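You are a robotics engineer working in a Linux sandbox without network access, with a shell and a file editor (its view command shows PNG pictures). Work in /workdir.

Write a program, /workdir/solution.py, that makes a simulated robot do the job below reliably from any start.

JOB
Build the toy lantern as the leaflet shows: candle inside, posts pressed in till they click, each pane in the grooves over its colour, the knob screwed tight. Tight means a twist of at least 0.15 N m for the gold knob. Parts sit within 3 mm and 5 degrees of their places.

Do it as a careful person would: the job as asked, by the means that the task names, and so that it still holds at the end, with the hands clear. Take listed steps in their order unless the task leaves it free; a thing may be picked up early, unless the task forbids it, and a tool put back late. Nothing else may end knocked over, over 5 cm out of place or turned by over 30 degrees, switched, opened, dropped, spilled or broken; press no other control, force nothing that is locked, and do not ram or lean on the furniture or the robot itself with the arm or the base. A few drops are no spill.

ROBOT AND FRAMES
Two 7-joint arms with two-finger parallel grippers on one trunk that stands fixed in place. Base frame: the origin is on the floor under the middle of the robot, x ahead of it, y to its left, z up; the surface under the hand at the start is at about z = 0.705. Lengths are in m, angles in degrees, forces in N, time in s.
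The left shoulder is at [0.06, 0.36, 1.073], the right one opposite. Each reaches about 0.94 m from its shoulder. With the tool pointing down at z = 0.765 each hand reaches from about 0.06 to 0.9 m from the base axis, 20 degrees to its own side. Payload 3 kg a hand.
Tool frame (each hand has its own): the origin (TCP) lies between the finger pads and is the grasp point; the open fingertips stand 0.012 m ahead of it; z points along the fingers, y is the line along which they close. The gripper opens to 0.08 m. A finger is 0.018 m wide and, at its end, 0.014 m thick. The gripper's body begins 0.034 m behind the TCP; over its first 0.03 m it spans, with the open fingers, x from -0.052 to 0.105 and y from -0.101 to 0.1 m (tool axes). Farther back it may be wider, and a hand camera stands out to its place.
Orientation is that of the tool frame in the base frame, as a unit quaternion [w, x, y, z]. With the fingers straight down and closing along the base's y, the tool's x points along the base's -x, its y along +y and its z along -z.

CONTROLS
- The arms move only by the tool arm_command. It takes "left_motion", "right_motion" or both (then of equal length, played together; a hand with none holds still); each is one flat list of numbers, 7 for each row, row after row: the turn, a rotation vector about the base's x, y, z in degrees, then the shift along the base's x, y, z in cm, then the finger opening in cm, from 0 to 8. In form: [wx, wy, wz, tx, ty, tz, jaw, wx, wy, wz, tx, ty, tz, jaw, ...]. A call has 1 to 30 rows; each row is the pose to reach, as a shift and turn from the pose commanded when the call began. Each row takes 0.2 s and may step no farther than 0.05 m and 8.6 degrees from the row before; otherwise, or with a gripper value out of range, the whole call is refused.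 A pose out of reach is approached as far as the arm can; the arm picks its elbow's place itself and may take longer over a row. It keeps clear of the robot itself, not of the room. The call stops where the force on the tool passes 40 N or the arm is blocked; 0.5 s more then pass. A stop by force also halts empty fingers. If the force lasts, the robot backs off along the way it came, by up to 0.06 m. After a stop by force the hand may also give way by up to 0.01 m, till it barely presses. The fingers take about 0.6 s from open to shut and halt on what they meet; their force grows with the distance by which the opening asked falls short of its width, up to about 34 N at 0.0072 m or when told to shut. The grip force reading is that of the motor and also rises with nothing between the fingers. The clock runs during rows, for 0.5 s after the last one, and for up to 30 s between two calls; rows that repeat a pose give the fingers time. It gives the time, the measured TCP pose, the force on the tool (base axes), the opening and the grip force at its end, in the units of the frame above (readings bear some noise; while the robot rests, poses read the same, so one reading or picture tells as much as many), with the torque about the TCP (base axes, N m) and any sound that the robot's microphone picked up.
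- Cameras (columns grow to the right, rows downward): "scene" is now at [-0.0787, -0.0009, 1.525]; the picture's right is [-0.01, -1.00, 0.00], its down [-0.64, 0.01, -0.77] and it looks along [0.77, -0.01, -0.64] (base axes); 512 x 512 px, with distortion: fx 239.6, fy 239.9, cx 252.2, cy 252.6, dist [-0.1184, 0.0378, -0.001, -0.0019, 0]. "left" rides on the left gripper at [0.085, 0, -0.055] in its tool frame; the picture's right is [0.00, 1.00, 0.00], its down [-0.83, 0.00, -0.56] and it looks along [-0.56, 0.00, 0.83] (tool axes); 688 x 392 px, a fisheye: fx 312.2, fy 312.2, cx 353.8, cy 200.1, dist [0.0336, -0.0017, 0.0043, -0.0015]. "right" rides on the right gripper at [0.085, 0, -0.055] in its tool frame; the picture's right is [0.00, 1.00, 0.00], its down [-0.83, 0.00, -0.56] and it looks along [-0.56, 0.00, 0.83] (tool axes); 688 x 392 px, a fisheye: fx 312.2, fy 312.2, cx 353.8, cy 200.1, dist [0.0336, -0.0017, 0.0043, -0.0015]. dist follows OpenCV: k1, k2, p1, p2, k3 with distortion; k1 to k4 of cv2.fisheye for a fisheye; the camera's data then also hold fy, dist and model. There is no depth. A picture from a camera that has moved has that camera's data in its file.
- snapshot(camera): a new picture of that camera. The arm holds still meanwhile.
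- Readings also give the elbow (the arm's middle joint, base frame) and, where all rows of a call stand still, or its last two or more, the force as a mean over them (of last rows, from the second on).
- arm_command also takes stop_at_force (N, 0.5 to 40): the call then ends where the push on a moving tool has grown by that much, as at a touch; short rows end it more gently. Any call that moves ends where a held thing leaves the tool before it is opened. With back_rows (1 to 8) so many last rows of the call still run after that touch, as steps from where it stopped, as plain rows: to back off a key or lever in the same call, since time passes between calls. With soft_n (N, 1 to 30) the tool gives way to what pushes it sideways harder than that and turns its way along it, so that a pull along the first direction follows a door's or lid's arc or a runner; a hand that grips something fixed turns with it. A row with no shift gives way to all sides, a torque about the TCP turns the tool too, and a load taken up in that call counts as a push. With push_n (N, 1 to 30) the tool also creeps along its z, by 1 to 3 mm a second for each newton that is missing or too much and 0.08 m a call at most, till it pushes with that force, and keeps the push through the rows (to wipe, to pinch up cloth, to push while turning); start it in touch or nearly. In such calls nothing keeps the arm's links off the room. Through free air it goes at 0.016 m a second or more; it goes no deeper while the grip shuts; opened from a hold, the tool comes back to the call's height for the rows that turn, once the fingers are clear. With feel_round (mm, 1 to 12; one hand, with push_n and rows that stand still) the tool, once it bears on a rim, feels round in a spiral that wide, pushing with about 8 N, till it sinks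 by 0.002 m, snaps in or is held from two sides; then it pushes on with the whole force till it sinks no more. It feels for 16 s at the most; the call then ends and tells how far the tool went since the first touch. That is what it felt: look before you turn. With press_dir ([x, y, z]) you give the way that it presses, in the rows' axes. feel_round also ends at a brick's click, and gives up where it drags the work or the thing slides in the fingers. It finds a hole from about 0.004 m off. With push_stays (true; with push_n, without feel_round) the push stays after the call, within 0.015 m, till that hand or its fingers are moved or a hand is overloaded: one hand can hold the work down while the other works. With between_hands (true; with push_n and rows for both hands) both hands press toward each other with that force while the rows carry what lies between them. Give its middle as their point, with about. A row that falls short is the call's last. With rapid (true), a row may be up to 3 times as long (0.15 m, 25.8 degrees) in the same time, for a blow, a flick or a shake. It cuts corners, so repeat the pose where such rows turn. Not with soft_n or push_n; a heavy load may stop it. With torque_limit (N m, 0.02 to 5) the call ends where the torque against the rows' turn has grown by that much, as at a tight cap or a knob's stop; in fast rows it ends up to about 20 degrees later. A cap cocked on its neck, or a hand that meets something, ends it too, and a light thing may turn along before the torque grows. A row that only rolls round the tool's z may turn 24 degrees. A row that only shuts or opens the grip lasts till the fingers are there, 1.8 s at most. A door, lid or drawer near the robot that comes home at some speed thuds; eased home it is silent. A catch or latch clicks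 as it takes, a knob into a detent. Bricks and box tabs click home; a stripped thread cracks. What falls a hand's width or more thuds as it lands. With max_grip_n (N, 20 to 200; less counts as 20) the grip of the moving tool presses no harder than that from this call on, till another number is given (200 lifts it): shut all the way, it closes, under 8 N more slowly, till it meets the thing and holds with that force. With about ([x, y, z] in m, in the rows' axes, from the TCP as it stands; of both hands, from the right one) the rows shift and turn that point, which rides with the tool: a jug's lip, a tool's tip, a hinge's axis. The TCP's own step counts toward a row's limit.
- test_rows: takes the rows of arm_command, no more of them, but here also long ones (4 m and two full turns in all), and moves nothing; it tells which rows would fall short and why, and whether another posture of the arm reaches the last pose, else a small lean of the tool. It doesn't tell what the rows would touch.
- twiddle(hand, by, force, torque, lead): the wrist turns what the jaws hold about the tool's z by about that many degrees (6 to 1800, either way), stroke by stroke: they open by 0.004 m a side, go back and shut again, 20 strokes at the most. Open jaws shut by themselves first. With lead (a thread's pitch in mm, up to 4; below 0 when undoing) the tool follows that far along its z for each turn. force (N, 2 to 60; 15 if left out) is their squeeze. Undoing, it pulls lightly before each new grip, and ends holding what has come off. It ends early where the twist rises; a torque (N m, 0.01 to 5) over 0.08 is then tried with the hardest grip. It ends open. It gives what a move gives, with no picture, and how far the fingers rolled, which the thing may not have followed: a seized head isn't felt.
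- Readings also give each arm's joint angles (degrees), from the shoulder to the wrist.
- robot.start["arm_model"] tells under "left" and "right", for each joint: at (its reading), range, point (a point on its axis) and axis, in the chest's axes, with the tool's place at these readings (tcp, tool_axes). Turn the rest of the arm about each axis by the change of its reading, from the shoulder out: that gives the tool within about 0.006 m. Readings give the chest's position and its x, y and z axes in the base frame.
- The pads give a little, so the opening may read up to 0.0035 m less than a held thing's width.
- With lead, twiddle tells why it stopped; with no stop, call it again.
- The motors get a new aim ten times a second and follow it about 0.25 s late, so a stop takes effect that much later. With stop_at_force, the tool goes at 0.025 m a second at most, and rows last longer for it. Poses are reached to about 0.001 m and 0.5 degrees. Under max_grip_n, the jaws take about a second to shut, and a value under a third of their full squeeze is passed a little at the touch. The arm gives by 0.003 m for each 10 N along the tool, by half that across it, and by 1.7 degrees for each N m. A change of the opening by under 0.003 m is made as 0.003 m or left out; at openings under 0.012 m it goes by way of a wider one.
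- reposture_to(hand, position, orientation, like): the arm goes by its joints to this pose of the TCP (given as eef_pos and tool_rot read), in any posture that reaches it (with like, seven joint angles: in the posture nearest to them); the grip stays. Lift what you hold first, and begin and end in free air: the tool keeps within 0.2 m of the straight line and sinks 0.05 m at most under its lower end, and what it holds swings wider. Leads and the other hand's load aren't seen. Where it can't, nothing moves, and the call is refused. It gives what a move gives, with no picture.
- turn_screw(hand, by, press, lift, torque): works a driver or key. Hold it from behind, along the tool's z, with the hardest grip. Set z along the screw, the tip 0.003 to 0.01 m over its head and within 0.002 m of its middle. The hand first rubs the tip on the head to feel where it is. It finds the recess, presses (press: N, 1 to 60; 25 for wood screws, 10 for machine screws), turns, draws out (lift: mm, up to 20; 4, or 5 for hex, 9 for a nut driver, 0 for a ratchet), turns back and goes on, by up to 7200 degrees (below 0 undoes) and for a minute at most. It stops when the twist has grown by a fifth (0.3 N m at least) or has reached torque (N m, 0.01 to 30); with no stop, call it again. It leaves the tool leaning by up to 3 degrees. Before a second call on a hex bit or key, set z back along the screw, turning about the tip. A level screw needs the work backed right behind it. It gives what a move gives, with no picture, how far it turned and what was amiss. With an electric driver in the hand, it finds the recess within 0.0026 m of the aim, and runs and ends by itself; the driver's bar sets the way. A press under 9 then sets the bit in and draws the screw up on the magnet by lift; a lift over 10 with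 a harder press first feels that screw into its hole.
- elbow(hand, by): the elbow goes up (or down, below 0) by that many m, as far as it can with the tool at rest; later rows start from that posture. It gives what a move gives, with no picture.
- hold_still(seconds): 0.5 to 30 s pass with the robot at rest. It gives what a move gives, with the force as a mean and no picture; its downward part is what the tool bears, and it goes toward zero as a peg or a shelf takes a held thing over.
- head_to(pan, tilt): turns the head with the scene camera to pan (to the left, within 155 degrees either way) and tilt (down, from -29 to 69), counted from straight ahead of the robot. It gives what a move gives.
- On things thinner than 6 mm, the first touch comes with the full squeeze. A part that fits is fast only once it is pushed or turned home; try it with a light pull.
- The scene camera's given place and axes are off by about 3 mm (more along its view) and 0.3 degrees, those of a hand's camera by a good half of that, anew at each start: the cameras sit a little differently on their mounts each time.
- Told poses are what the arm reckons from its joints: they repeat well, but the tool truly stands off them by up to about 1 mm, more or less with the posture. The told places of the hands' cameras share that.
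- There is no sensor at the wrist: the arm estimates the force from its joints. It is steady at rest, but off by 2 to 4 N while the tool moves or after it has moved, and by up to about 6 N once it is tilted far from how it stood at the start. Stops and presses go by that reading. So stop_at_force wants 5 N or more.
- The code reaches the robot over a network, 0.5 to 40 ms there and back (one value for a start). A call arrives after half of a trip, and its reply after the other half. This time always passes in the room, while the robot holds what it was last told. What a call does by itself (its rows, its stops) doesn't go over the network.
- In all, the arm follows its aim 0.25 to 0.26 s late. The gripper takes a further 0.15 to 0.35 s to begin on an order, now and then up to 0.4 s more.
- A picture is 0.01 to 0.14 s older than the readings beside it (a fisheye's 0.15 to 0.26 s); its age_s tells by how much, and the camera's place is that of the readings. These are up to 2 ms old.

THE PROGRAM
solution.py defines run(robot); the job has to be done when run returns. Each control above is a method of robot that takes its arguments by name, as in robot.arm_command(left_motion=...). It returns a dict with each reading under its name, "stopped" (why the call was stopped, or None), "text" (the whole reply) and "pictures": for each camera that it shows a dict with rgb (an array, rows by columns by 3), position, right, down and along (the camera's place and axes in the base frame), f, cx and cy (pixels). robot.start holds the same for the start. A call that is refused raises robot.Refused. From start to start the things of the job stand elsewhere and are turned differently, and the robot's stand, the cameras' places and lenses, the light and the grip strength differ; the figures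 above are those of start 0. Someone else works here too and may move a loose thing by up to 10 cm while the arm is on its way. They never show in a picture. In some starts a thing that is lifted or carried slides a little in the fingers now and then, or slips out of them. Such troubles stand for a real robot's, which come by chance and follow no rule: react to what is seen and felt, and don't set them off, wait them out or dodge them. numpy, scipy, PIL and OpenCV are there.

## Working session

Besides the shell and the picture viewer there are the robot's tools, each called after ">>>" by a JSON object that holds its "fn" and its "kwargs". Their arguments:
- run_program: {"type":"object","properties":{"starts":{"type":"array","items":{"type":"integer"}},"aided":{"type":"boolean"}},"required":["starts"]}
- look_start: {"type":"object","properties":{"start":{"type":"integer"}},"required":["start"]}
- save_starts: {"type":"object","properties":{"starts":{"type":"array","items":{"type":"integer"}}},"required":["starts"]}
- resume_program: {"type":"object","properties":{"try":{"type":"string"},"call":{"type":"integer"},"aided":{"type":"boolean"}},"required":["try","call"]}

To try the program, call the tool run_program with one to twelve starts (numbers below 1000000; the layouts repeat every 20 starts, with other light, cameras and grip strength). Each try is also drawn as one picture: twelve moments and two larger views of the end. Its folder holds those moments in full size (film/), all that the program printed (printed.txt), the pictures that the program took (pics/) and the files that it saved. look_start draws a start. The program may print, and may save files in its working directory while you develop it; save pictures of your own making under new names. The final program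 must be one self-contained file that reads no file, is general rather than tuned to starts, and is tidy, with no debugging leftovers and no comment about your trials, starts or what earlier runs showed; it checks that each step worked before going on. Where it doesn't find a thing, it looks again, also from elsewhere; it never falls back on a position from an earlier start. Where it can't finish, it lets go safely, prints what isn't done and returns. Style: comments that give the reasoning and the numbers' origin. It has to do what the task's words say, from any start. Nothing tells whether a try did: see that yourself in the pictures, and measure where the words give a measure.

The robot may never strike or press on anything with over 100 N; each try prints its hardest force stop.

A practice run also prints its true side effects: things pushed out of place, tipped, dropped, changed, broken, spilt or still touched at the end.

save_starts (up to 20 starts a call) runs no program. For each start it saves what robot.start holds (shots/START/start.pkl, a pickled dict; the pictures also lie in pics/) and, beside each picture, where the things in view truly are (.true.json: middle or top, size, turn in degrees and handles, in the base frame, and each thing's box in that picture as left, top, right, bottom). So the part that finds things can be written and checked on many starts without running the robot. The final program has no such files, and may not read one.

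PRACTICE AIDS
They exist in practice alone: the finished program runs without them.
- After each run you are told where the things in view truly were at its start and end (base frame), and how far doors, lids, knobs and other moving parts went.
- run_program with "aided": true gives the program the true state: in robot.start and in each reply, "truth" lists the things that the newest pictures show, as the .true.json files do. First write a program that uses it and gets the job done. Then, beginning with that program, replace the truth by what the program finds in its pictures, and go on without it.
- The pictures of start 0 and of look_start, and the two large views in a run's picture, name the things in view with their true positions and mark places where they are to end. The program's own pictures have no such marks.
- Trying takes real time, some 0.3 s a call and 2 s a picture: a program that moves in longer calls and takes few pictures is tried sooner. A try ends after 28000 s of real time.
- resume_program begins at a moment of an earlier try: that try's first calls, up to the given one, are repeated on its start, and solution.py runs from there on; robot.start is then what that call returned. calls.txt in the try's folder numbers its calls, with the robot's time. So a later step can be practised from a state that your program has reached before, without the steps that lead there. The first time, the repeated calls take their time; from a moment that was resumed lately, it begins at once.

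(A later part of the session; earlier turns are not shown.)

```bash
cd /workdir && cat src/a_geom.py
```

```text
import contextlib
import functools
import itertools

import cv2
import numpy as np
from scipy.spatial import ConvexHull
from scipy.spatial.transform import Rotation

MM = 0.001
UP = np.array([0.0, 0.0, 1.0])
DOWN = np.diag([-1.0, 1.0, -1.0])  # the tool's axes with the fingers down, closing along y
TABLE_Z = 0.705
WOOD = (0.13, 0.36)  # log ratios red/green and green/blue of table and trays, against the gripper's grey
CAMERA_IN_TOOL = np.array([0.085, 0.0, -0.055])


# ---------------------------------------------------------------- poses (4 x 4 matrices)

def turn(x=0.0, y=0.0, z=0.0):
    """Rotation matrix of a rotation vector given in degrees."""
    return cv2.Rodrigues(np.radians([x, y, z]).astype(float))[0]


def turn_of(rotation):
    """Rotation vector, in degrees, of a rotation matrix."""
    return Rotation.from_matrix(rotation).as_rotvec(degrees=True)


def pose(position=(0, 0, 0), rotation=np.eye(3)):
    matrix = np.eye(4)
    matrix[:3, :3] = rotation
    matrix[:3, 3] = position
    return matrix


def nudge(six):
    """Pose of three shifts (m) and three turns (degrees)."""
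    return pose(six[:3], turn(*six[3:]))


def inverse(matrix):
    return pose(-matrix[:3, :3].T @ matrix[:3, 3], matrix[:3, :3].T)


def carry(matrix, points):
    return np.asarray(points, float) @ matrix[:3, :3].T + matrix[:3, 3]


def shifted(matrix, shift):
    """The pose moved along the base's axes."""
    return pose(matrix[:3, 3] + shift, matrix[:3, :3])


def yaw_of(matrix):
    return np.degrees(np.arctan2(matrix[1, 0], matrix[0, 0]))


def tilt_of(matrix):
    return np.degrees(np.arccos(np.clip(matrix[2, 2], -1, 1)))


def apart(one, other):
    """The distance between two poses, seen from above."""
    return np.linalg.norm((one - other)[:2, 3])


def alike(one, other, distance, degrees=np.inf):
    change = inverse(one) @ other
    return np.linalg.norm(change[:3, 3]) < distance and np.linalg.norm(turn_of(change[:3, :3])) < degrees


def wrap(angle, period=360.0):
    return (angle + period / 2) % period - period / 2


def unit(vector):
    vector = np.asarray(vector, float)
    return vector / (np.linalg.norm(vector, axis=-1, keepdims=True) + 1e-12)


# ---------------------------------------------------------------- shapes

class Piece:
    """A convex piece of one colour, from its corner points in mm."""

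    def __init__(self, colour, points):
        self.colour = colour
        self.points = np.asarray(points, float) * MM
        self.faces = np.unique(ConvexHull(self.points).equations.round(9), axis=0)

    def distance(self, points):
        """How far points lie outside the piece (below 0: inside); too short off its corners."""
        return (points @ self.faces[:, :3].T + self.faces[:, 3]).max(axis=-1)

    def blocks(self, eye, points, margin, beyond):
        """Which sight lines from eye to points pass through the piece, grown by margin.

        With beyond, a hit behind the point counts too."""
        normals = self.faces[:, :3]
        slack = margin - self.faces[:, 3] - normals @ eye
        rate = (points - eye) @ normals.T
        reach = slack / np.where(np.abs(rate) < 1e-12, 1e-12, rate)
        enter = np.where(rate < 0, reach, 0).max(axis=1)
        leave = np.where(rate >= 0, reach, np.inf).min(axis=1)
        return (enter < leave) & (beyond | (enter < 1))


def box(colour, xs, ys, zs):
    return Piece(colour, [(x, y, z) for x in xs for y in ys for z in zs])


def lathe(colour, *rings):
    """A round piece through the given (radius, height) rings."""
    angles = np.linspace(0, 2 * np.pi, 32, endpoint=False)
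    return Piece(colour, [(r * np.cos(a), r * np.sin(a), z) for r, z in rings for a in angles])


def fingers(opening):
    """Both fingers and the gripper's body in the tool frame, as things that hide the view."""
    pieces = [box("hand", (-52, 45), (-101, 101), (-64, -34))]
    for side in (-1, 1):
        y = opening / MM / 2
        pieces.append(box("hand", (-10, 10), (side * (y - 1), side * (y + 15)), (-12, 12.5)))
        pieces.append(Piece("hand", [(x, side * (y + dy), z) for x in (-12, 12) for dy, z in
                                     ((5, -8), (16, -2), (22, -36), (48, -36), (42, -20))]))
    return pieces


# ---------------------------------------------------------------- pictures

def ramp(value, low, high):
    return np.clip((value - low) / (high - low), 0, 1)


class View:
    """One picture of a hand's camera, with the lens and the camera's told place."""

    def __init__(self, picture, opening, mount):
        axes = np.array([picture["right"], picture["down"], picture["along"]], float).T
        self.told = pose(picture["position"], Rotation.from_matrix(axes).as_matrix())
        self.focal = np.array([picture["f"], picture["fy"]], float)
        self.centre = np.array([picture["cx"], picture["cy"]], float)
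        self.lens = np.array(picture["dist"], float)
        self.set_mount(mount)
        self.tool = self.told @ inverse(TOLD_MOUNT)
        self.hand = [(piece, self.tool) for piece in fingers(opening)]
        # The gripper's grey body fills the two lower corners of every picture: dividing by it
        # takes out exposure and colour cast.
        rgb = picture["rgb"].astype(np.float32) + 2
        grey = np.median(np.concatenate([rgb[-14:-2, 30:70], rgb[-14:-2, -58:-28]], 1), (0, 1))
        self.rgb = cv2.GaussianBlur(rgb / grey.astype(np.float32), (0, 0), 0.6)
        self.rgb *= self.tint()
        self.masks = {}

    def tint(self):
        """The factors that give the table's wood its usual colour: a window's light may fall on it
        and not on the gripper."""
        steps = np.linspace(-0.25, 0.25, 41)
        points = np.dstack(np.meshgrid(self.eye[0] + steps, self.eye[1] + steps, [TABLE_Z])).reshape(-1, 3)
        pixels = self.project(points)
        logs = np.log(sample(self.rgb, pixels[None])[0][self.within(pixels) & ~self.hidden(points, ())])
        off = -np.diff(logs, axis=1) - WOOD
        off = off[(np.linalg.norm(off, axis=1) < 0.3) & (logs.max(axis=1) > -1.1)]
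        red, blue = np.median(off, axis=0) if len(off) > 50 else (0, 0)
        return np.exp([-red, 0, blue]).astype(np.float32)

    def set_mount(self, mount):
        self.camera = self.told @ nudge(mount)
        self.eye = self.camera[:3, 3]

    def mask(self, colour):
        """How much (0 to 1) each pixel is of this colour.

        The limits, in log ratios, run halfway between the wood and each paint."""
        if colour not in self.masks:
            logs = np.log(cv2.GaussianBlur(self.rgb, (0, 0), 0.7))
            rg, gb = logs[..., 0] - logs[..., 1], logs[..., 1] - logs[..., 2]
            light = logs.max(axis=2)
            lit = ramp(light, -1.7, -1.3)
            if colour == "red":
                mask = ramp(rg - 0.6 * gb, 0.12, 0.32) * lit
            elif colour == "yellow":
                mask = ramp(gb, 0.58, 0.78) * ramp(rg, -0.15, 0) * ramp(rg, 0.75, 0.55) * lit
            elif colour == "green":
                mask = ramp(rg, -0.2, -0.45) * ramp(gb, 0.15, 0.35) * lit
            elif colour == "white":
                mask = ramp(gb + rg, 0.40, 0.27) * ramp(gb, -0.3, -0.15) * ramp(light, -1, -0.7)
            elif colour == "black":  # darker than all round it: shaded wood is as dark as a post's glossy side
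                around = cv2.morphologyEx(light, cv2.MORPH_CLOSE, np.ones((61, 61)))
                mask = ramp(around - light, 0.2, 1.1) * ramp(np.hypot(rg, gb), 1.0, 0.75)
            else:  # a pane: red and yellow, the one printed on the other
                mask = np.maximum(self.mask("red"), ramp(gb + rg, 0.85, 1.05) * ramp(rg, -0.15, 0) * lit)
            self.masks[colour] = mask.astype(np.float32)
        return self.masks[colour]

    def project(self, points, camera=None):
        """Pixels of base-frame points (cv2.fisheye's model)."""
        camera = self.camera if camera is None else camera
        local = (np.asarray(points, float) - camera[:3, 3]) @ camera[:3, :3]
        radius = np.hypot(local[..., 0], local[..., 1]) + 1e-12
        angle = np.minimum(np.arctan2(radius, local[..., 2]), 1.5)
        bent = angle * np.polyval([*self.lens[::-1], 1], angle ** 2)
        return local[..., :2] * (bent / radius)[..., None] * self.focal + self.centre

    def within(self, pixels, border=4):
        """Which pixels lie in the picture and inside the lens's dark rim (1.08 f from the middle)."""
        height, width = self.rgb.shape[:2]
        inside = (pixels > border).all(-1) & (pixels < np.array([width, height]) - 1 - border).all(-1)
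        return inside & (np.linalg.norm((pixels - self.centre) / self.focal, axis=-1) < 1.08)

    def hidden(self, points, others, colour=None):
        """Which points are hidden by the hand or other pieces, or lie before their own colour."""
        result = np.zeros(len(points), bool)
        for piece, place in [*self.hand, *others]:
            back = inverse(place)
            same = piece.colour == colour
            result |= piece.blocks(carry(back, self.eye), carry(back, points), 0.5 * MM, same)
        return result


def sample(image, pixels):
    pixels = pixels.astype(np.float32)
    return cv2.remap(image, pixels[..., 0], pixels[..., 1], cv2.INTER_LINEAR,
                     borderMode=cv2.BORDER_REPLICATE)


# The hand cameras look 34.17 degrees (0.5617 : 0.8273) off the tool's z, toward the fingers.
TOLD_MOUNT = pose(CAMERA_IN_TOOL, turn(y=-34.17) @ turn(z=90))


# ---------------------------------------------------------------- fitting shapes to pictures

def outline(view, piece, place, spacing=3.0):
    """Points on the piece's outline (own frame), their pixels and outward directions."""
    world = carry(place, piece.points)
    sight = unit(world - view.eye)
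    ahead = unit(sight.mean(axis=0))
    across = unit(np.cross(ahead, view.camera[:3, 1]))
    flat = sight @ np.array([across, np.cross(ahead, across)]).T / np.maximum(sight @ ahead, 0.05)[:, None]
    ring = cv2.convexHull((flat * 1000).astype(np.float32), returnPoints=False)[:, 0]
    ring = np.append(ring, ring[0])
    along = np.append(0, np.cumsum(np.linalg.norm(np.diff(sight[ring], axis=0), axis=1)))
    stops = np.linspace(0, along[-1], int(np.clip(along[-1] * view.focal[0] / spacing, 12, 150)), endpoint=False)
    edge = np.searchsorted(along, stops, side="right") - 1
    share = ((stops - along[edge]) / np.diff(along)[edge])[:, None]
    start, end = piece.points[ring[edge]], piece.points[ring[edge + 1]]
    points = start + share * (end - start)
    pixels = view.project(carry(place, points))
    tangent = unit(view.project(carry(place, points + 0.01 * (end - start))) - pixels)
    normal = tangent[:, ::-1] * [1, -1]
    inward = view.project(carry(place, points + 0.01 * (piece.points.mean(axis=0) - points))) - pixels
    normal *= -np.sign((normal * inward).sum(axis=1))[:, None]
    return points, pixels, normal


def match_edges(view, shape, place, reach, others):
    """For each visible outline point, the nearby pixel where its colour really ends."""
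    found = []
    steps = np.arange(-reach - 3.5, reach + 3.6, 0.5)
    for piece in shape:
        if piece.colour is None:
            continue
        points, pixels, normal = outline(view, piece, place)
        rest = [(other, place) for other in shape if other is not piece]
        keep = view.within(pixels) & ~view.hidden(carry(place, points), [*rest, *others], piece.colour)
        if not keep.any():
            continue
        points, pixels, normal = points[keep], pixels[keep], normal[keep]
        line = pixels[:, None] + steps[:, None] * normal[:, None]
        side = (normal[:, ::-1] * [1, -1])[:, None]
        colours = sum(sample(view.rgb, line + k * side) for k in (-1, 0, 1)) / 3
        inside = sample(view.mask(piece.colour), line)
        slope = np.linalg.norm(colours[:, 2:] - colours[:, :-2], axis=2)[:, 5:-5]
        own = np.maximum(inside[:, 1:-13], inside[:, 4:-10])
        beyond = np.minimum(inside[:, 10:-4], inside[:, 13:-1])
        peak = (slope[:, 1:-1] >= slope[:, :-2]) & (slope[:, 1:-1] > slope[:, 2:])
        change = np.maximum(own - beyond, 0)
        merit = peak * change * slope[:, 1:-1] * np.exp(-0.7 * (steps[7:-7] / reach) ** 2)
        rows, best = np.arange(len(points)), merit.argmax(axis=1)
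        before, top, after = (slope[rows, best + k] for k in range(3))
        fine = np.clip(0.5 * (before - after) / np.minimum(before - 2 * top + after, -1e-9), -1, 1)
        offset = steps[7:-7][best] + 0.5 * fine
        good = (merit[rows, best] > 0) & (change[rows, best] > 0.3)
        found.append(np.column_stack([points, pixels + offset[:, None] * normal, normal, good]))
    return np.concatenate(found) if found else np.zeros((0, 8))


def misses(view, edges, place, camera=None):
    """Distances in pixels, across the outline, from the model's points to the edges found."""
    return ((view.project(carry(place, edges[:, :3]), camera) - edges[:, 3:5]) * edges[:, 5:7]).sum(axis=1)


def robust_solve(residuals, x, spread, scale):
    """Gauss-Newton with Cauchy weights; spread is each unknown's expected size (0 fixes it).

    Neighbouring edge points err together, so each counts as if it were 1 px uncertain."""
    free = np.flatnonzero(spread)
    x = x.copy()
    for _ in range(4):
        now = residuals(x)
        slopes = np.column_stack([(residuals(x + 1e-3 * spread * (np.arange(len(x)) == k)) - now) * 1e3
                                  for k in free])
        weighted = slopes.T / (1 + (now / scale) ** 2)
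        x[free] -= spread[free] * np.linalg.solve(weighted @ slopes + np.eye(len(free)),
                                                  weighted @ now + x[free] / spread[free])
    return x


def fit(shape, guess, views, spread, reaches=(12, 6, 3, 2), others=()):
    """Refine a pose on the pictures' edges. Returns it with the share of the outline that fits.

    spread: how far the guess may be off along (mm) and about (degrees) the part's own axes."""
    spread = np.array(spread, float) * [MM, MM, MM, 1, 1, 1]
    x = np.zeros(6)
    for reach in reaches:
        every = [match_edges(view, shape, guess @ nudge(x), reach, others) for view in views]
        edges = [each[each[:, 7] > 0] for each in every]
        if sum(map(len, edges)) < 8:
            return guess, 0.0

        def residuals(six):
            place = guess @ nudge(six)
            return np.concatenate([misses(view, each, place) for view, each in zip(views, edges)])

        x = robust_solve(residuals, x, spread, reach / 4)
    return guess @ nudge(x), (np.abs(residuals(x)) < 1.2).sum() / sum(map(len, every))


# ---------------------------------------------------------------- searching

GRID = 4 * MM  # three to four pixels in the pictures taken from survey height
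TABLE_CELLS = np.arange(0.20, 0.86, GRID), np.arange(-0.66, 0.70, GRID)


def sighted(view):
    """The pixels that show the room, not the gripper or the lens's rim."""
    height, width = view.rgb.shape[:2]
    free = view.within(np.dstack(np.meshgrid(np.arange(width), np.arange(height))), 1).astype(np.float32)
    for piece, place in view.hand:
        cv2.fillPoly(free, [outline(view, piece, place)[1].round().astype(np.int32)], 0)
    return free


def cast(views, colour, heights):
    """How much of this colour the views show, in the mean, in each cell over the table at these heights."""
    cells = np.dstack(np.meshgrid(*TABLE_CELLS, [0.0], indexing="ij")).reshape(*map(len, TABLE_CELLS), 3)
    total, seen = np.zeros((2, *cells.shape[:2], len(heights)), np.float32)
    for view in views:
        clear = sighted(view)
        for level, height in enumerate(heights):
            pixels = view.project(cells + height * UP)
            weight = sample(clear, pixels)
            total[..., level] += weight * sample(view.mask(colour), pixels)
            seen[..., level] += weight
    return total / np.maximum(seen, 1)


def candidates(shape, views, height, rotations, count):
    """The poses at this height that look most like the shape, best first.

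    The views' colours are cast onto level slices through the shape; a pose scores by how much
    more of the right colour lies inside the shape than in a band round it."""
    steps = np.arange(-24, 25) * GRID  # wide enough for the square roof's corners
    stencil = np.dstack(np.meshgrid(steps, steps, [0.0], indexing="ij")).reshape(49, 49, 3)
    scores = np.zeros((len(rotations), *map(len, TABLE_CELLS)), np.float32)
    colours = {piece.colour for piece in shape} - {None}
    for colour in colours:
        pieces = [piece for piece in shape if piece.colour == colour]
        tall = np.concatenate([piece.points for piece in pieces]) @ rotations[0][2]
        levels = np.linspace(tall.min(), tall.max(), int(np.clip(np.ptp(tall) / (6 * MM), 1, 5)) + 2)[1:-1]
        slices = np.moveaxis(cast(views, colour, height + levels), 2, 0)
        for score, rotation in zip(scores, rotations):
            gap = np.array([np.min([piece.distance((stencil + level * UP) @ rotation) for piece in pieces], axis=0)
                            for level in levels])
            inside, band = gap < 1.5 * MM, (gap > 4 * MM) & (gap < 12 * MM)
            for picture, kernel in zip(slices, inside / inside.sum() - band / band.sum()):
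                score += cv2.filter2D(picture, -1, kernel / len(colours), borderType=cv2.BORDER_CONSTANT)
    best, which = scores.max(axis=0), scores.argmax(axis=0)
    peaks = np.argwhere((best == cv2.dilate(best, np.ones((11, 11)))) & (best > 0.08))
    peaks = sorted(map(tuple, peaks), key=lambda peak: -best[peak])[:count]
    return [pose([TABLE_CELLS[0][i], TABLE_CELLS[1][j], height], rotations[which[i, j]]) for i, j in peaks]


def tumbled(piece, views, earlier, known, count):
    """Like candidates, for a block at any tilt and up to 0.14 m over the table.

    Only colour counts that the earlier views didn't show and that isn't one of the known pieces.
    Of 2000 random turns one lies within about 8 degrees of the block's."""
    margin = 24  # cells, enough for half a pane's diagonal and its band
    now, before = (cast(each, piece.colour, TABLE_Z + GRID * np.arange(35)) ** 2 for each in (views, earlier))
    volume = np.pad(np.maximum(now - before, 0), margin)
    seeds = 2 * np.argwhere(cv2.blur(volume, (5, 5))[::2, ::2, ::2] > 0.15)
    centres = np.array([TABLE_CELLS[0][0], TABLE_CELLS[1][0], TABLE_Z]) + (seeds - margin) * GRID
    middle, half = piece.points.mean(axis=0), np.ptp(piece.points, axis=0) / 2
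    random = np.random.default_rng(0)
    points = random.uniform(-1, 1, (4000, 3)) * (half + 12 * MM)
    points = points[(np.abs(points) > half - 10 * MM).sum(axis=1) > 1]  # near the edges: a print covers the middle
    gap = piece.distance(points + middle)
    points = np.concatenate([points[gap < 0][:50], points[gap > 6 * MM][:70]])
    weights = np.repeat([1 / 50, -1 / 70], [50, 70]).astype(np.float32)
    strides = np.array(volume.strides) // volume.itemsize
    rotations = Rotation.from_quat(random.normal(size=(2000, 4))).as_matrix()
    scores = np.array([volume.take((seeds @ strides)[:, None] + (points @ each.T / GRID).round().astype(int) @ strides)
                       @ weights for each in rotations])
    best, which, places = scores.max(axis=0), scores.argmax(axis=0), []
    for other, place in known:
        best[other.distance(carry(inverse(place), centres)) < 3 * MM] = 0
    while len(places) < count and best.max(initial=0) > 0.08:
        seed = best.argmax()
        places.append(pose(centres[seed], rotations[which[seed]]) @ pose(-middle))
        best[np.linalg.norm(centres - centres[seed], axis=1) < 15 * MM] = 0
    return places
```

```bash
cd /workdir && cat src/b_parts.py src/c_hand.py
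```

```text
# ---------------------------------------------------------------- the parts
# Sizes in mm, measured in calibrated close-up pictures. Each part's origin is the middle of the
# face that it stands on (the base's: of its top face), with z up.

TRAY_Z = TABLE_Z + 5 * MM
BASE_Z = TABLE_Z + 24 * MM
RACK_Z = TABLE_Z + 21 * MM
CORNERS = [(-1, -1), (1, -1), (1, 1), (-1, 1)]


class Kind:
    """A kind of part and how it is handled. Lengths are given in mm.

    period: the turn about z after which it looks the same (0: round); floors: heights that it may
    stand at; grasp: the TCP's height over its origin; width: between the shut fingers; lean: how far
    the tool can lean against it without touching it elsewhere; entry: its height over its seat at
    which it meets its hole, groove or rod; short: how far over its seat it is let go."""

    def __init__(self, name, shape, period=0, floors=(TABLE_Z, TRAY_Z), grasp=0, width=0, lean=60, entry=0, short=0):
        self.name, self.shape, self.period, self.floors, self.lean = name, shape, period, floors, lean
        self.grasp, self.width, self.entry, self.short = grasp * MM, width * MM, entry * MM, short * MM
        self.points = np.concatenate([piece.points for piece in shape])
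        self.top = self.points[:, 2].max()
        self.middle = pose(shape[0].points[:, 2].max() / 2 * UP)


BASE = Kind("base", [piece for s in (-1, 1) for piece in (box("red", (-30, 30), (s * 31, s * 53), (0, 0.01)),
                                                          box("yellow", (s * 31, s * 53), (-30, 30), (0, 0.01)))]
            + [box(None, (-60, 60), (-60, 60), (-24, -3)), lathe(None, (22.5, 0), (22.5, 6))],
            period=180, floors=(BASE_Z,))
CANDLE = Kind("candle", [lathe("white", (18, 0), (18, 28.5), (16.7, 29.7)),
                         lathe("yellow", (2.5, 30), (4.6, 35), (0.5, 48))], grasp=22, width=35.5, entry=6)
POST = Kind("post", [box("black", (-8.8, 8.8), (-8.8, 8.8), (0.2, 99.8)), lathe(None, (3.5, 100), (3.5, 108)),
                     box(None, (-4.5, 4.5), (-4.5, 4.5), (-12, 0))],
            period=90, floors=(RACK_Z,), grasp=82, width=18, lean=45, entry=12)
RED_PANE, YELLOW_PANE = (Kind(colour + " pane", [box("pane", (-36.5, 36.5), (-2, 2), (0, 98))], period=180,
                              floors=(TRAY_Z,), grasp=80, width=4, lean=30, entry=100)
                         for colour in ("red", "yellow"))
ROOF = Kind("square roof", [Piece("red", [(a * r, b * r, z) for a, b in CORNERS for r, z in ((62, 0), (62, 10), (15, 30))]),
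                            lathe("red", (15, 30), (15, 42)), lathe(None, (4, 42), (4, 97))],
            period=90, grasp=70, width=8, lean=30, entry=8)
# The rod's tip would meet the gripper before the bead is home: it slides the last 8 mm by itself.
BEAD = Kind("bead", [lathe("green", (12, 0), (14, 2), (14, 14), (12, 16))], grasp=16, width=27, entry=55, short=8)
ROUND_ROOF = Kind("round roof", [lathe("red", (38, 3), (12, 18)), lathe("red", (12, 18), (12, 28))],
                  grasp=32, width=23, lean=45, entry=39)
KNOB = Kind("knob", [lathe("yellow", (13.8, 0), (13.8, 14), (11, 19), (7.5, 21.5), (3, 23))],
            grasp=14, width=27.5, entry=11)
PANES = (RED_PANE, YELLOW_PANE)


def seat(x, y, z, yaw=0):
    return pose(np.array([x, y, z]) * MM, turn(z=yaw))


# The leaflet's steps in its order, each with the part's place on the base. The base's red fields
# lie at its y = 42 and -42 mm, the yellow ones at its x.
STEPS = [(CANDLE, seat(0, 0, 0)),
         *[(POST, seat(42 * a, 42 * b, 0)) for a, b in CORNERS],
         (RED_PANE, seat(0, 42, 0)), (RED_PANE, seat(0, -42, 0)),
         (YELLOW_PANE, seat(42, 0, 0, 90)), (YELLOW_PANE, seat(-42, 0, 0, 90)),
         (ROOF, seat(0, 0, 100)), (BEAD, seat(0, 0, 142)), (ROUND_ROOF, seat(0, 0, 158)), (KNOB, seat(0, 0, 186))]


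def tray(middle):
    """The rim of a tray (300 x 270 mm, 17 mm high) round this middle."""
    x, y = middle
    return [box(None, (x + s * 130, x + s * 135), (y - 150, y + 150), (0, 17)) for s in (-1, 1)] + \
           [box(None, (x - 135, x + 135), (y + s * 145, y + s * 150), (0, 17)) for s in (-1, 1)]


# Each tray with its rack, from the middle of the row of parts that stands in it.
POST_TRAY = tray((-60, 0)) + [box(None, (-20, 20), (-118, 118), (0, 20))]
PANE_TRAY = tray((0, -80)) + [box(None, (x - 8, x + 8), (-32, 32), (0, 23)) for x in (-90, -30, 30, 90)]


def moved(shape, place):
    """The shape's pieces, set at this pose."""
    return [Piece(piece.colour, carry(place, piece.points) / MM) for piece in shape]


def placed(shape, place):
    return [(piece, place) for piece in shape]


# ---------------------------------------------------------------- moving

class Slipped(Exception):
    """The part is no longer in the fingers of the hand that is named."""


class FellShort(Exception):
    """The arm could not get to where it was sent."""


# How far from the shoulder, seen from above, the wrist is at ease. Nearer, the elbow folds up to
# its stop (at 0.30 m) when the wrist passes shoulder height; at 0.79 m the arm is straight.
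NEAREST, FARTHEST = 0.345, 0.765


class Hand:
    """One arm with its gripper and camera. Poses are the tool's, in the base frame."""

    def __init__(self, robot, name):
        self.robot, self.name = robot, name
        self.side = 1 if name == "left" else -1
        self.middle = -75 * self.side  # the yaw in the middle of the last joint's range
        self.mount = np.zeros(6)  # how the camera truly sits against its told place
        self.jaw = 0.08
        self.holds = None  # the grasp on the part in the fingers
        self.grip = None  # that part's pose in the tool frame
        self.clicked = False  # whether a click was heard since this was last cleared
        self.avoided = []  # poses that didn't work out, each with the distance to keep from it
        self.twists = []  # every reading of the torque about the vertical
        self.take_in(robot.start)

    def take_in(self, reply):
        w, x, y, z = reply[self.name + "_tool_rot"]
        self.now = pose(reply[self.name + "_eef_pos"], Rotation.from_quat([x, y, z, w]).as_matrix())
        self.force = np.array(reply[self.name + "_ft_force"])
        self.twists.append(reply[self.name + "_torque"][2])
        self.width = reply[self.name + "_grip_width"]
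        self.halted = bool(reply.get("stopped")) or "out of reach" in reply["text"]
        self.listen(reply)
        if self.holds and self.width < self.holds.width / 3:
            self.holds = None
            raise Slipped(self)

    def listen(self, reply):
        self.clicked |= "snap" in reply["text"] or "click" in reply["text"]

    def avoid(self, tool, distance=0.12):
        """Note a pose that was out of reach or blocked, so that others are preferred to it."""
        self.avoided.append((tool, distance))

    def load(self):
        """The pieces of the part in the fingers, as (piece, pose)."""
        return placed(self.holds.kind.shape, self.now @ self.grip) if self.holds else []

    def yaw(self, tool):
        """The tool's turn about the vertical (0: camera toward the robot), without a jump
        within the last joint's range."""
        closing = tool[:3, 1]
        return self.middle + wrap(np.degrees(np.arctan2(-closing[0], closing[1])) - self.middle)

    def outward(self, tool, shoulder=1):
        """From the own shoulder (-1: the other) to the wrist, 0.21 m behind the TCP, seen from above."""
        return (carry(tool, -0.21 * UP) - [0.06, 0.36 * self.side * shoulder, 0]) * [1, 1, 0]

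    def eased(self, tool, least=NEAREST, most=FARTHEST):
        """The pose, shifted toward the shoulder or away from it as far as the arm needs."""
        outward = self.outward(tool)
        distance = np.linalg.norm(outward)
        return shifted(tool, unit(outward) * (np.clip(distance, least, most) - distance))

    def play(self, poses, **options):
        """One arm_command through these poses, a row each. Pushes go straight down."""
        if "push_n" in options and tilt_of(self.now) < 178:
            options["press_dir"] = [0, 0, -1]
        rows = []
        for each in poses:
            rows += [*turn_of(each[:3, :3] @ self.now[:3, :3].T),
                     *(100 * (each[:3, 3] - self.now[:3, 3])), 100 * self.jaw]
        motion = {self.name + "_motion": [round(float(value), 4) for value in rows]}
        self.take_in(self.robot.arm_command(**motion, **options))

    def line(self, start, end, step):
        """Poses from start to end, at most step and 8 degrees apart: straight, but round the shoulder."""
        swing = self.yaw(end) - self.yaw(start)
        lean = turn_of((turn(z=swing) @ start[:3, :3]).T @ end[:3, :3])
        least = min(NEAREST, *np.linalg.norm([self.outward(start), self.outward(end)], axis=1))
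        for count in itertools.count(int((abs(swing) + np.linalg.norm(lean)) / 8) + 1):
            poses = [pose(start[:3, 3] + s * (end - start)[:3, 3], turn(z=s * swing) @ start[:3, :3] @ turn(*(s * lean)))
                     for s in np.linspace(0, 1, count + 1)]
            poses = [self.eased(each, least, np.inf) for each in poses]
            if np.linalg.norm(np.diff(poses, axis=0)[:, :3, 3], axis=1).max() <= step or count > 100:
                return poses[1:]

    def go(self, *targets, step=0.04, rest=0, **options):
        """Through the targets, then so many rows at rest. Tells whether the tool got there."""
        poses = [each for start, end in zip((self.now, *targets), targets) for each in self.line(start, end, step)]
        poses += [targets[-1]] * rest
        # A call takes 30 rows, and its turns must stay well under 180 degrees.
        for chunk in np.array_split(np.array(poses), (len(poses) + 19) // 20):
            self.play(chunk, **options)
            if self.halted:
                return False
        return True

    def rise(self, height, **options):
        return self.go(shifted(self.now, height * UP), step=8 * MM, **options)

    def sink(self, target, force=5, **options):
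        """Down to the target, slowly, unless the tool touches something. Tells whether it got there."""
        return self.go(target, step=(2 if force <= 5 else 5) * MM, stop_at_force=force, **options)

    def roll(self, degrees, step=23, **options):
        """Turn about the vertical on the spot. Returns how far the tool really turned."""
        start, left = self.yaw(self.now), degrees
        while abs(left) > 0.5:
            part = np.clip(left, -25 * step, 25 * step).clip(-160, 160)
            shares = np.arange(1, np.ceil(abs(part) / step) + 1) / np.ceil(abs(part) / step)
            left -= part
            self.play([pose(self.now[:3, 3], turn(z=s * part) @ self.now[:3, :3]) for s in shares], **options)
            if self.halted:
                break
        return self.yaw(self.now) - start

    def set_jaw(self, opening):
        self.jaw = opening
        self.play([self.now])

    def look(self):
        reply = self.robot.snapshot(camera=self.name)
        self.listen(reply)
        view = View(reply["pictures"][self.name], self.width, self.mount)
        self.now = view.tool  # told ten times finer than in the readings
        return view


def tool_at(position, yaw, lean=0):
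    """The tool pointing down, or leaning about its closing line (above 0: away from its camera)."""
    return pose(position, turn(z=yaw) @ turn(y=lean) @ DOWN)


def at_height(tool, z):
    return shifted(tool, (z - tool[2, 3]) * UP)


def backed(tool, z):
    """The tool drawn back along its own axis to this height, so that it keeps its target in view."""
    return shifted(tool, tool[:3, 2] * (z - tool[2, 3]) / tool[2, 2])


def drawn(tool, z):
    """The tool at this height, moved as steeply as it can be while a part slides between its fingers."""
    way = UP - tool[2, 1] * tool[:3, 1]
    return shifted(tool, way * (z - tool[2, 3]) / way[2])


def calibrate(hand, views, base):
    """Find how the hand's camera really sits, from views of the base with the tool turned.

    The cameras sit about 2 mm and 0.2 degrees off; the base lies level on the table."""
    edges = []
    for view in views:
        place, _ = fit(BASE.shape, base, [view], (10, 10, 5, 1, 1, 5))
        found = match_edges(view, BASE.shape, place, 2, ())
        edges.append(found[found[:, 7] > 0])
    base = pose([*base[:2, 3], BASE_Z], turn(z=yaw_of(base)))

    def residuals(x):
        return np.concatenate([misses(view, each, base @ nudge(x[:6]), view.told @ nudge(x[6:]))
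                               for view, each in zip(views, edges)])

    x = np.zeros(12)
    spread = np.array([10 * MM, 10 * MM, 0.7 * MM, 0.1, 0.1, 5, 2 * MM, 2 * MM, 2 * MM, 0.2, 0.2, 0.2])
    for scale in (5, 1, 0.5):
        x = robust_solve(residuals, x, spread, scale)
    hand.mount = x[6:]
    return base @ nudge(x[:6]), np.mean(np.abs(residuals(x)) < 1)


# ---------------------------------------------------------------- keeping clear

def hand_boxes(opening):
    """Gripper, its motor, camera, wrist and fingers as x, y and z ranges in mm (tool frame)."""
    boxes = [((-32, 32), (-102, 102), (-70, -34)), ((-54, -20), (-19, 19), (-85, -44)),
             ((30, 113), (-16, 16), (-85, -48)), ((-50, 50), (-50, 50), (-130, -110)),
             ((-88, 88), (-88, 88), (-190, -180))]
    for side in (-1, 1):
        y = opening / MM / 2
        boxes += [((-10, 10), (side * y, side * (y + 14)), (-10, 12)),
                  ((-12, 12), (side * y, side * (y + 27)), (-34, -10))]
    return boxes


@functools.cache
def hand_points(opening):
    """Points 7 mm apart throughout those boxes."""
    return MM * np.concatenate([np.stack(np.meshgrid(*[np.linspace(a, b, int(abs(b - a) / 7) + 2) for a, b in each]),
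                                         axis=-1).reshape(-1, 3) for each in hand_boxes(opening)])


class Relief:
    """How high things stand round a point of the table, in 2 mm cells."""

    def __init__(self, things, middle):
        self.corner = middle[:2] - 0.3
        self.heights = np.full((300, 300), TABLE_Z, np.float32)
        for piece, place in things:
            points = carry(place, piece.points)
            layer = np.zeros_like(self.heights)
            cv2.fillConvexPoly(layer, cv2.convexHull(self.cells(points)), points[:, 2].max())
            np.maximum(self.heights, layer, out=self.heights)
        self.grown = {}

    def cells(self, points):
        return ((points[:, :2] - self.corner) / (2 * MM)).round().astype(np.int32)

    def room(self, points):
        """How many mm (up to 16) the points may be off sideways and still clear everything."""
        columns, rows = self.cells(points).clip(0, 299).T
        for margin in (16, 10, 6, 2):
            if margin not in self.grown:
                disc = cv2.getStructuringElement(cv2.MORPH_ELLIPSE, (margin + 1, margin + 1))
                self.grown[margin] = cv2.dilate(self.heights, disc)
            if (points[:, 2] > self.grown[margin][rows, columns] + 1.5 * MM).all():
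                return margin
        return 0


def trouble(hand, tool, opening, relief, liked=None):
    """How awkward it is to sink to this pose from above, in degrees of wrist turn.

    Best is a pose with room round it, within easy reach, upright and near the yaw liked (else with
    the camera toward the robot)."""
    yaw = hand.yaw(tool)
    own, other = (np.linalg.norm(hand.outward(tool, shoulder)) for shoulder in (1, -1))
    crowding = {16: 0, 10: 60, 6: 160, 2: 400, 0: np.inf}[relief.room(carry(tool, hand_points(opening)))]
    strain = abs(yaw - (hand.middle / 3 if liked is None else liked)) + 1000 * (abs(yaw - hand.middle) > 150)
    reach = 25 * max(NEAREST - min(own, other), own - FARTHEST, 0) / MM
    failed = any(alike(tool, at_height(each, tool[2, 3]), distance, 40) for each, distance in hand.avoided)
    lean = 180 - tilt_of(tool)
    return crowding + strain + reach + 10 * lean + lean ** 2 / 20 + 2000 * failed
```

```bash
cd /workdir && cat src/d_scene.py
```

```text
# ---------------------------------------------------------------- what stands where

class Part:
    """A loose part, standing or as it has fallen."""

    def __init__(self, kind, place):
        self.kind, self.place = kind, place

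    def upright(self):
        return tilt_of(self.place) < 8  # a pane leans by up to 4 degrees in its rack

    def heights(self):
        return carry(self.place, self.kind.points)[:, 2]

    def grasps(self):
        """Every way of taking it with the tool no more than 50 degrees off the vertical.

        A post or pane that has toppled is taken across its foot, the camera toward that end, and
        handed on to the other hand. A pane has the same print both ways up, so either end will do."""
        kind = self.kind
        ways = [(yaw, lean, kind.grasp) for yaw in range(0, 360, kind.period or 15)
                for lean in range(-60, 61, 15 if self.upright() else 5) if abs(lean) <= kind.lean]
        if kind in (POST, *PANES):
            across = [(yaw, -lean, height * MM) for yaw in range(0, 360, 90) for lean in (90, 105, 75)
                      for height in (36, 26, 44, 16) if lean > 80 or height < 30]  # out of the other hand's way
            ways += across + [(yaw, 180 + lean, kind.top - height) for yaw, lean, height in across if kind in PANES]
        return [grasp for grasp in (Grasp(self, *way) for way in ways) if tilt_of(self.place @ grasp.on_part) > 130]


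class Grasp:
    """A way of holding a part: the tool's turn about the part's axis, its lean against that axis
    (degrees), and the TCP's height on it."""

    def __init__(self, part, yaw, lean, height):
        self.part, self.kind, self.lean = part, part.kind, lean
        self.handed_on = abs(lean) > 60
        self.by_edges = part.kind in PANES and yaw % 180 == 90
        self.width = 73 * MM if self.by_edges else part.kind.width
        self.opening = min(self.width + (18 if part.upright() else 10) * MM, 0.08)
        short = 0  # of the part's axis
        if self.handed_on and part.kind in PANES and not self.by_edges:
            short = 19 * MM  # so that the pane's edge clears the gripper
        elif abs(lean) >= 45 and part.upright():
            short = 4 * MM  # only a part that touches a wall is taken so steeply
        self.on_part = tool_at(height * UP + turn(z=yaw)[:, 0] * np.sign(lean) * short, yaw, lean)

    def tool(self):
        """The tool's pose, raised where a fingertip's corner would hang too low."""
        tool = self.part.place @ self.on_part
        if self.part.upright():
            floor, wide = tool[2, 3] - 12 * MM, 0
        else:
            floor, wide = max(self.part.heights().min(), TABLE_Z) + 2 * MM, self.opening / 2 + 14 * MM
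        lowest = carry(tool, [(9 * MM * a, wide * b, 12 * MM) for a, b in CORNERS])[:, 2].min()
        return drawn(tool, tool[2, 3] + max(floor - lowest, 0))


def upended(kind, place):
    """A post's or pane's pose with its ends changed over."""
    return place @ kind.middle @ pose(rotation=turn(y=180)) @ inverse(kind.middle)


def on_floor(kind, place):
    """Whether a part at this pose stands on the table, a tray or its rack."""
    return Part(kind, place).upright() and min(abs(place[2, 3] - z) for z in kind.floors) < 5 * MM


def slack(kind, shift, degrees, standing):
    """A spread for fit. A standing part may be shifted and turned, and a pane leans in its rack;
    one that has dropped may lie anyhow."""
    if standing:
        return shift, shift, 0.5, 2 * (kind in PANES), 0, degrees * (kind.period > 0)
    return shift, shift, shift, degrees, degrees, degrees * (kind.period > 0)


def refine(kind, guess, views, others=()):
    """Fit a part on each floor that it may stand on or, where that fails, free to lift and tilt.

    A post is so slim that its turn may be far off: where it fits badly, other turns are tried."""
    def best_of(guesses, spread, reaches):
        best = guess, 0
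        for yaw in (0, -30, 30) if kind is POST else (0,):
            for each in guesses if best[1] < 0.8 else ():
                place, share = fit(kind.shape, each @ pose(rotation=turn(z=yaw)), views, spread, reaches, others)
                if share > best[1] and Part(kind, place).heights().min() > TABLE_Z - 6 * MM:
                    best = place, share
        return best

    floors = [at_height(guess, z) for z in kind.floors if on_floor(kind, guess)]
    standing = best_of(floors, slack(kind, 8, 12, True), (12, 6, 3, 2))
    if standing[1] > (0.8 if kind.period else 0.6):  # glossy round parts fit less well
        return standing
    free = best_of([guess, shifted(guess, 15 * MM * UP)], slack(kind, 8, 8, False), (16, 12, 6, 3, 2))
    return free if free[1] > standing[1] + 0.1 else standing


def stubs_fit(place, views):
    """How strong the edges are where a post at this pose has its bare wooden pin and tenon."""
    total = 0
    for view, piece in itertools.product(views, POST.shape[1:]):
        points, pixels, normal = outline(view, piece, place, 1.0)
        keep = view.within(pixels) & ~view.hidden(carry(place, points), [(POST.shape[0], place)], "black")
        colours = sample(view.rgb, pixels[:, None] + np.array([-1.2, 1.2])[:, None] * normal[:, None])
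        total += np.linalg.norm(colours[:, 0] - colours[:, 1], axis=1)[keep].sum()
    return total


def showing(views, shape, place):
    """The views that have most of the shape in sight."""
    corners = carry(place, np.concatenate([piece.points for piece in shape if piece.colour]))
    return [view for view in views
            if np.mean(view.within(view.project(corners)) & ~view.hidden(corners, ())) > 0.7]


def agreement(kind, place, views):
    """How well a part fits in the two views that suit it best.

    A true part fits in every view; the toys and the leaflet's drawings fit in one at most."""
    spread = slack(kind, 4, 6, True) if on_floor(kind, place) else slack(kind, 2, 2, False)
    shares = sorted(fit(kind.shape, place, [view], spread, (6, 3, 2))[1] for view in showing(views, kind.shape, place))
    return np.mean([0.4, *shares][-2:])


def confirm(kind, guesses, views):
    """The poses that these rough ones lead to, each with how well the part fits there."""
    results = []
    for guess in guesses:
        seen = showing(views, kind.shape, guess)
        if seen:
            place, _ = refine(kind, guess, seen)
            if kind is POST and tilt_of(place) > 60:
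                place = max(place, upended(kind, place), key=lambda each: stubs_fit(each, seen))
            # A fit that was free to lift and tilt the shape has to be the better for it.
            results.append((place, agreement(kind, place, seen) - 0.08 * (not on_floor(kind, place))))
    return results


def pane_kind(place, views):
    """A pane's colour is the one that covers most of it; the other is its print."""
    points = carry(place, MM * np.array([(x, 0, z) for x in range(-33, 34, 6) for z in range(30, 97, 6)]))
    red = sum((sample(view.mask("red"), view.project(points)[None])
               - sample(view.mask("yellow"), view.project(points)[None])).sum()
              for view in showing(views, RED_PANE.shape, place) or views)
    return RED_PANE if red > 0 else YELLOW_PANE


def row_pose(parts, along):
    """The pose on the table of a full row of four parts (60 mm apart) along the x or y axis."""
    if len(parts) == 4:
        points = np.array(sorted((part.place[:2, 3] for part in parts), key=lambda point: point[along]))
        if np.allclose(np.linalg.norm(np.diff(points, axis=0), axis=1), 0.06, atol=0.008):
            x, y = points[-1] - points[0]
            return pose([*points.mean(axis=0), TABLE_Z], turn(z=np.degrees(np.arctan2(y, x)) - 90 * along))
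    return None


class Scene:
    """The lantern as far as it is built, the loose parts and the trays."""

    def __init__(self):
        self.base = None
        self.todo, self.built = list(STEPS), []
        self.lantern = list(BASE.shape)  # in the base's own frame
        self.loose = []
        self.trays = {}
        self.first_views = []

    def next_step(self):
        """The leaflet's next step. The panes' order is free, so a fallen one waits till the rack is empty."""
        standing = [part.kind for part in self.loose if part.upright()]
        if self.todo[0][0] in PANES:
            return next((step for step in self.todo if step[0] in PANES and step[0] in standing), self.todo[0])
        return self.todo[0]

    def add(self, kind, place):
        self.todo = [step for step in self.todo if step[1] is not place]
        self.built.append((kind, place))
        self.lantern += moved(kind.shape, place)

    def things(self, but=None):
        """Every piece that stands on the table, as (piece, pose)."""
        return [*placed(self.lantern, self.base), *sum(self.trays.values(), []),
                *[each for part in self.loose if part is not but for each in placed(part.kind.shape, part.place)]]

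    def top(self):
        if self.base is None:
            return RACK_Z + POST.top
        return max(carry(place, piece.points)[:, 2].max() for piece, place in self.things())

    def near(self, place, but=None):
        """The pieces close enough to hide a part at this place or to blend with it."""
        return [(piece, at) for piece, at in self.things(but)
                if np.linalg.norm(carry(at, piece.points.mean(axis=0))[:2] - place[:2, 3]) < 0.17]

    def find_lantern(self, views):
        """Look for the lantern all over the table: by its fields, or by its roof once that hides them."""
        roofed = ROOF in [kind for kind, _ in self.built]
        kind = Kind("lantern", moved(ROOF.shape, seat(0, 0, 100)), 90, BASE.floors) if roofed else BASE
        rotations = [turn(z=yaw) for yaw in range(0, kind.period, 10)]
        best = 0.5
        for guess in candidates(kind.shape, views, BASE_Z, rotations, 5):
            # Of the turns that look alike, the one nearest to the last keeps the seats' order.
            yaws = yaw_of(guess) + np.arange(0, 360, kind.period)
            last = 0 if self.base is None else yaw_of(self.base)
            for yaw in sorted(yaws, key=lambda each: abs(wrap(each - last))):
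                place, share = fit(self.lantern, pose(guess[:3, 3], turn(z=yaw)),
                                   showing(views, kind.shape, guess), (8, 8, 0.5, 0, 0, 8))
                if share > best + 0.02:
                    best, found = share, place
        if best > 0.5:
            self.base = found
        return best > 0.5

    def fallen_guesses(self, kind, views, standing):
        """Rough poses at which a part of this shape may have come to rest after a fall."""
        if kind in (ROOF, ROUND_ROOF):  # too broad to topple
            return []
        if not kind.period:
            rotations = [turn(z=yaw) @ turn(x=90) for yaw in range(0, 360, 10)]
            return candidates(kind.shape, views, TRAY_Z + kind.points[:, 1].max(), rotations, 20)
        places = tumbled(kind.shape[0], views, self.first_views, placed(self.lantern, self.base), 25)
        places = [min(place, upended(kind, place), key=tilt_of) for place in places]
        if kind is POST:  # most likely it rests on one of its sides
            return [place @ pose(rotation=turn(z=-np.degrees(np.arctan2(*place[2, :2])))) for place in places]
        # A pane on its long edge in the rack differs too little from the one that stood there.
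        return places + [place @ pose([-49 * MM, 0, 36.5 * MM], turn(y=90)) for place in standing]

    def find_kind(self, kind, views):
        """As many parts of this shape as are still needed. Fallen ones are sought where too few are seen to stand."""
        same = PANES if kind in PANES else (kind,)
        count = sum(each in same for each, _ in self.todo)
        built = [self.base @ place for each, place in self.built if each in same]

        def best(results, least):
            places = []
            for place, share in sorted(results, key=lambda each: -each[1]):
                if share > least and not any(alike(place @ kind.middle, other @ kind.middle, 25 * MM) for other in places + built):
                    places.append(place)
            return places[:count]

        rotations = [turn(z=yaw) for yaw in range(0, max(kind.period, 1), 10)]
        results = confirm(kind, candidates(kind.shape, views, np.mean(kind.floors), rotations, 20), views)
        if self.first_views and len(best(results, 0.85)) < count:
            fallen = confirm(kind, self.fallen_guesses(kind, views, best(results, 0.4)), views)
            # All parts stand at first, so what lay there then is a toy or a shadow.
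            results += [(place, share) for place, share in fallen
                        if share > 0.6 and agreement(kind, place, self.first_views) < share - 0.1]
        least = 0.62 if kind.period else 0.72  # a small round outline is easily matched by chance
        return [Part(pane_kind(place, views) if kind in PANES else kind, place) for place in best(results, least)]

    def find_parts(self, views):
        """Look for all parts that are not built in yet."""
        known = self.loose
        kinds = dict.fromkeys(RED_PANE if kind in PANES else kind for kind, _ in self.todo)
        self.loose = [part for kind in kinds for part in self.find_kind(kind, views)]
        self.first_views = self.first_views or views
        # Posts stand square in their rack, 60 mm apart: the row tells their turn better than each alone.
        posts = [part for part in self.loose if part.kind is POST and on_floor(POST, part.place)]
        for part, old in itertools.product(posts, known):
            if old.kind is POST and on_floor(POST, old.place) and apart(part.place, old.place) < 8 * MM:
                part.place = pose(part.place[:3, 3], old.place[:3, :3])
        for one, other in sorted(itertools.combinations(posts, 2), key=lambda two: apart(two[0].place, two[1].place)):
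            if abs(wrap(apart(one.place, other.place), 0.06)) < 5 * MM:
                x, y = (one.place - other.place)[:2, 3]
                for part in (one, other):
                    part.place = pose(part.place[:3, 3], turn(z=np.degrees(np.arctan2(y, x))))
        for along, kinds, shape in ((0, PANES, PANE_TRAY), (1, (POST,), POST_TRAY)):
            place = row_pose([part for part in self.loose if part.kind in kinds], along)
            if place is not None:
                self.trays[along] = placed(shape, place)
```

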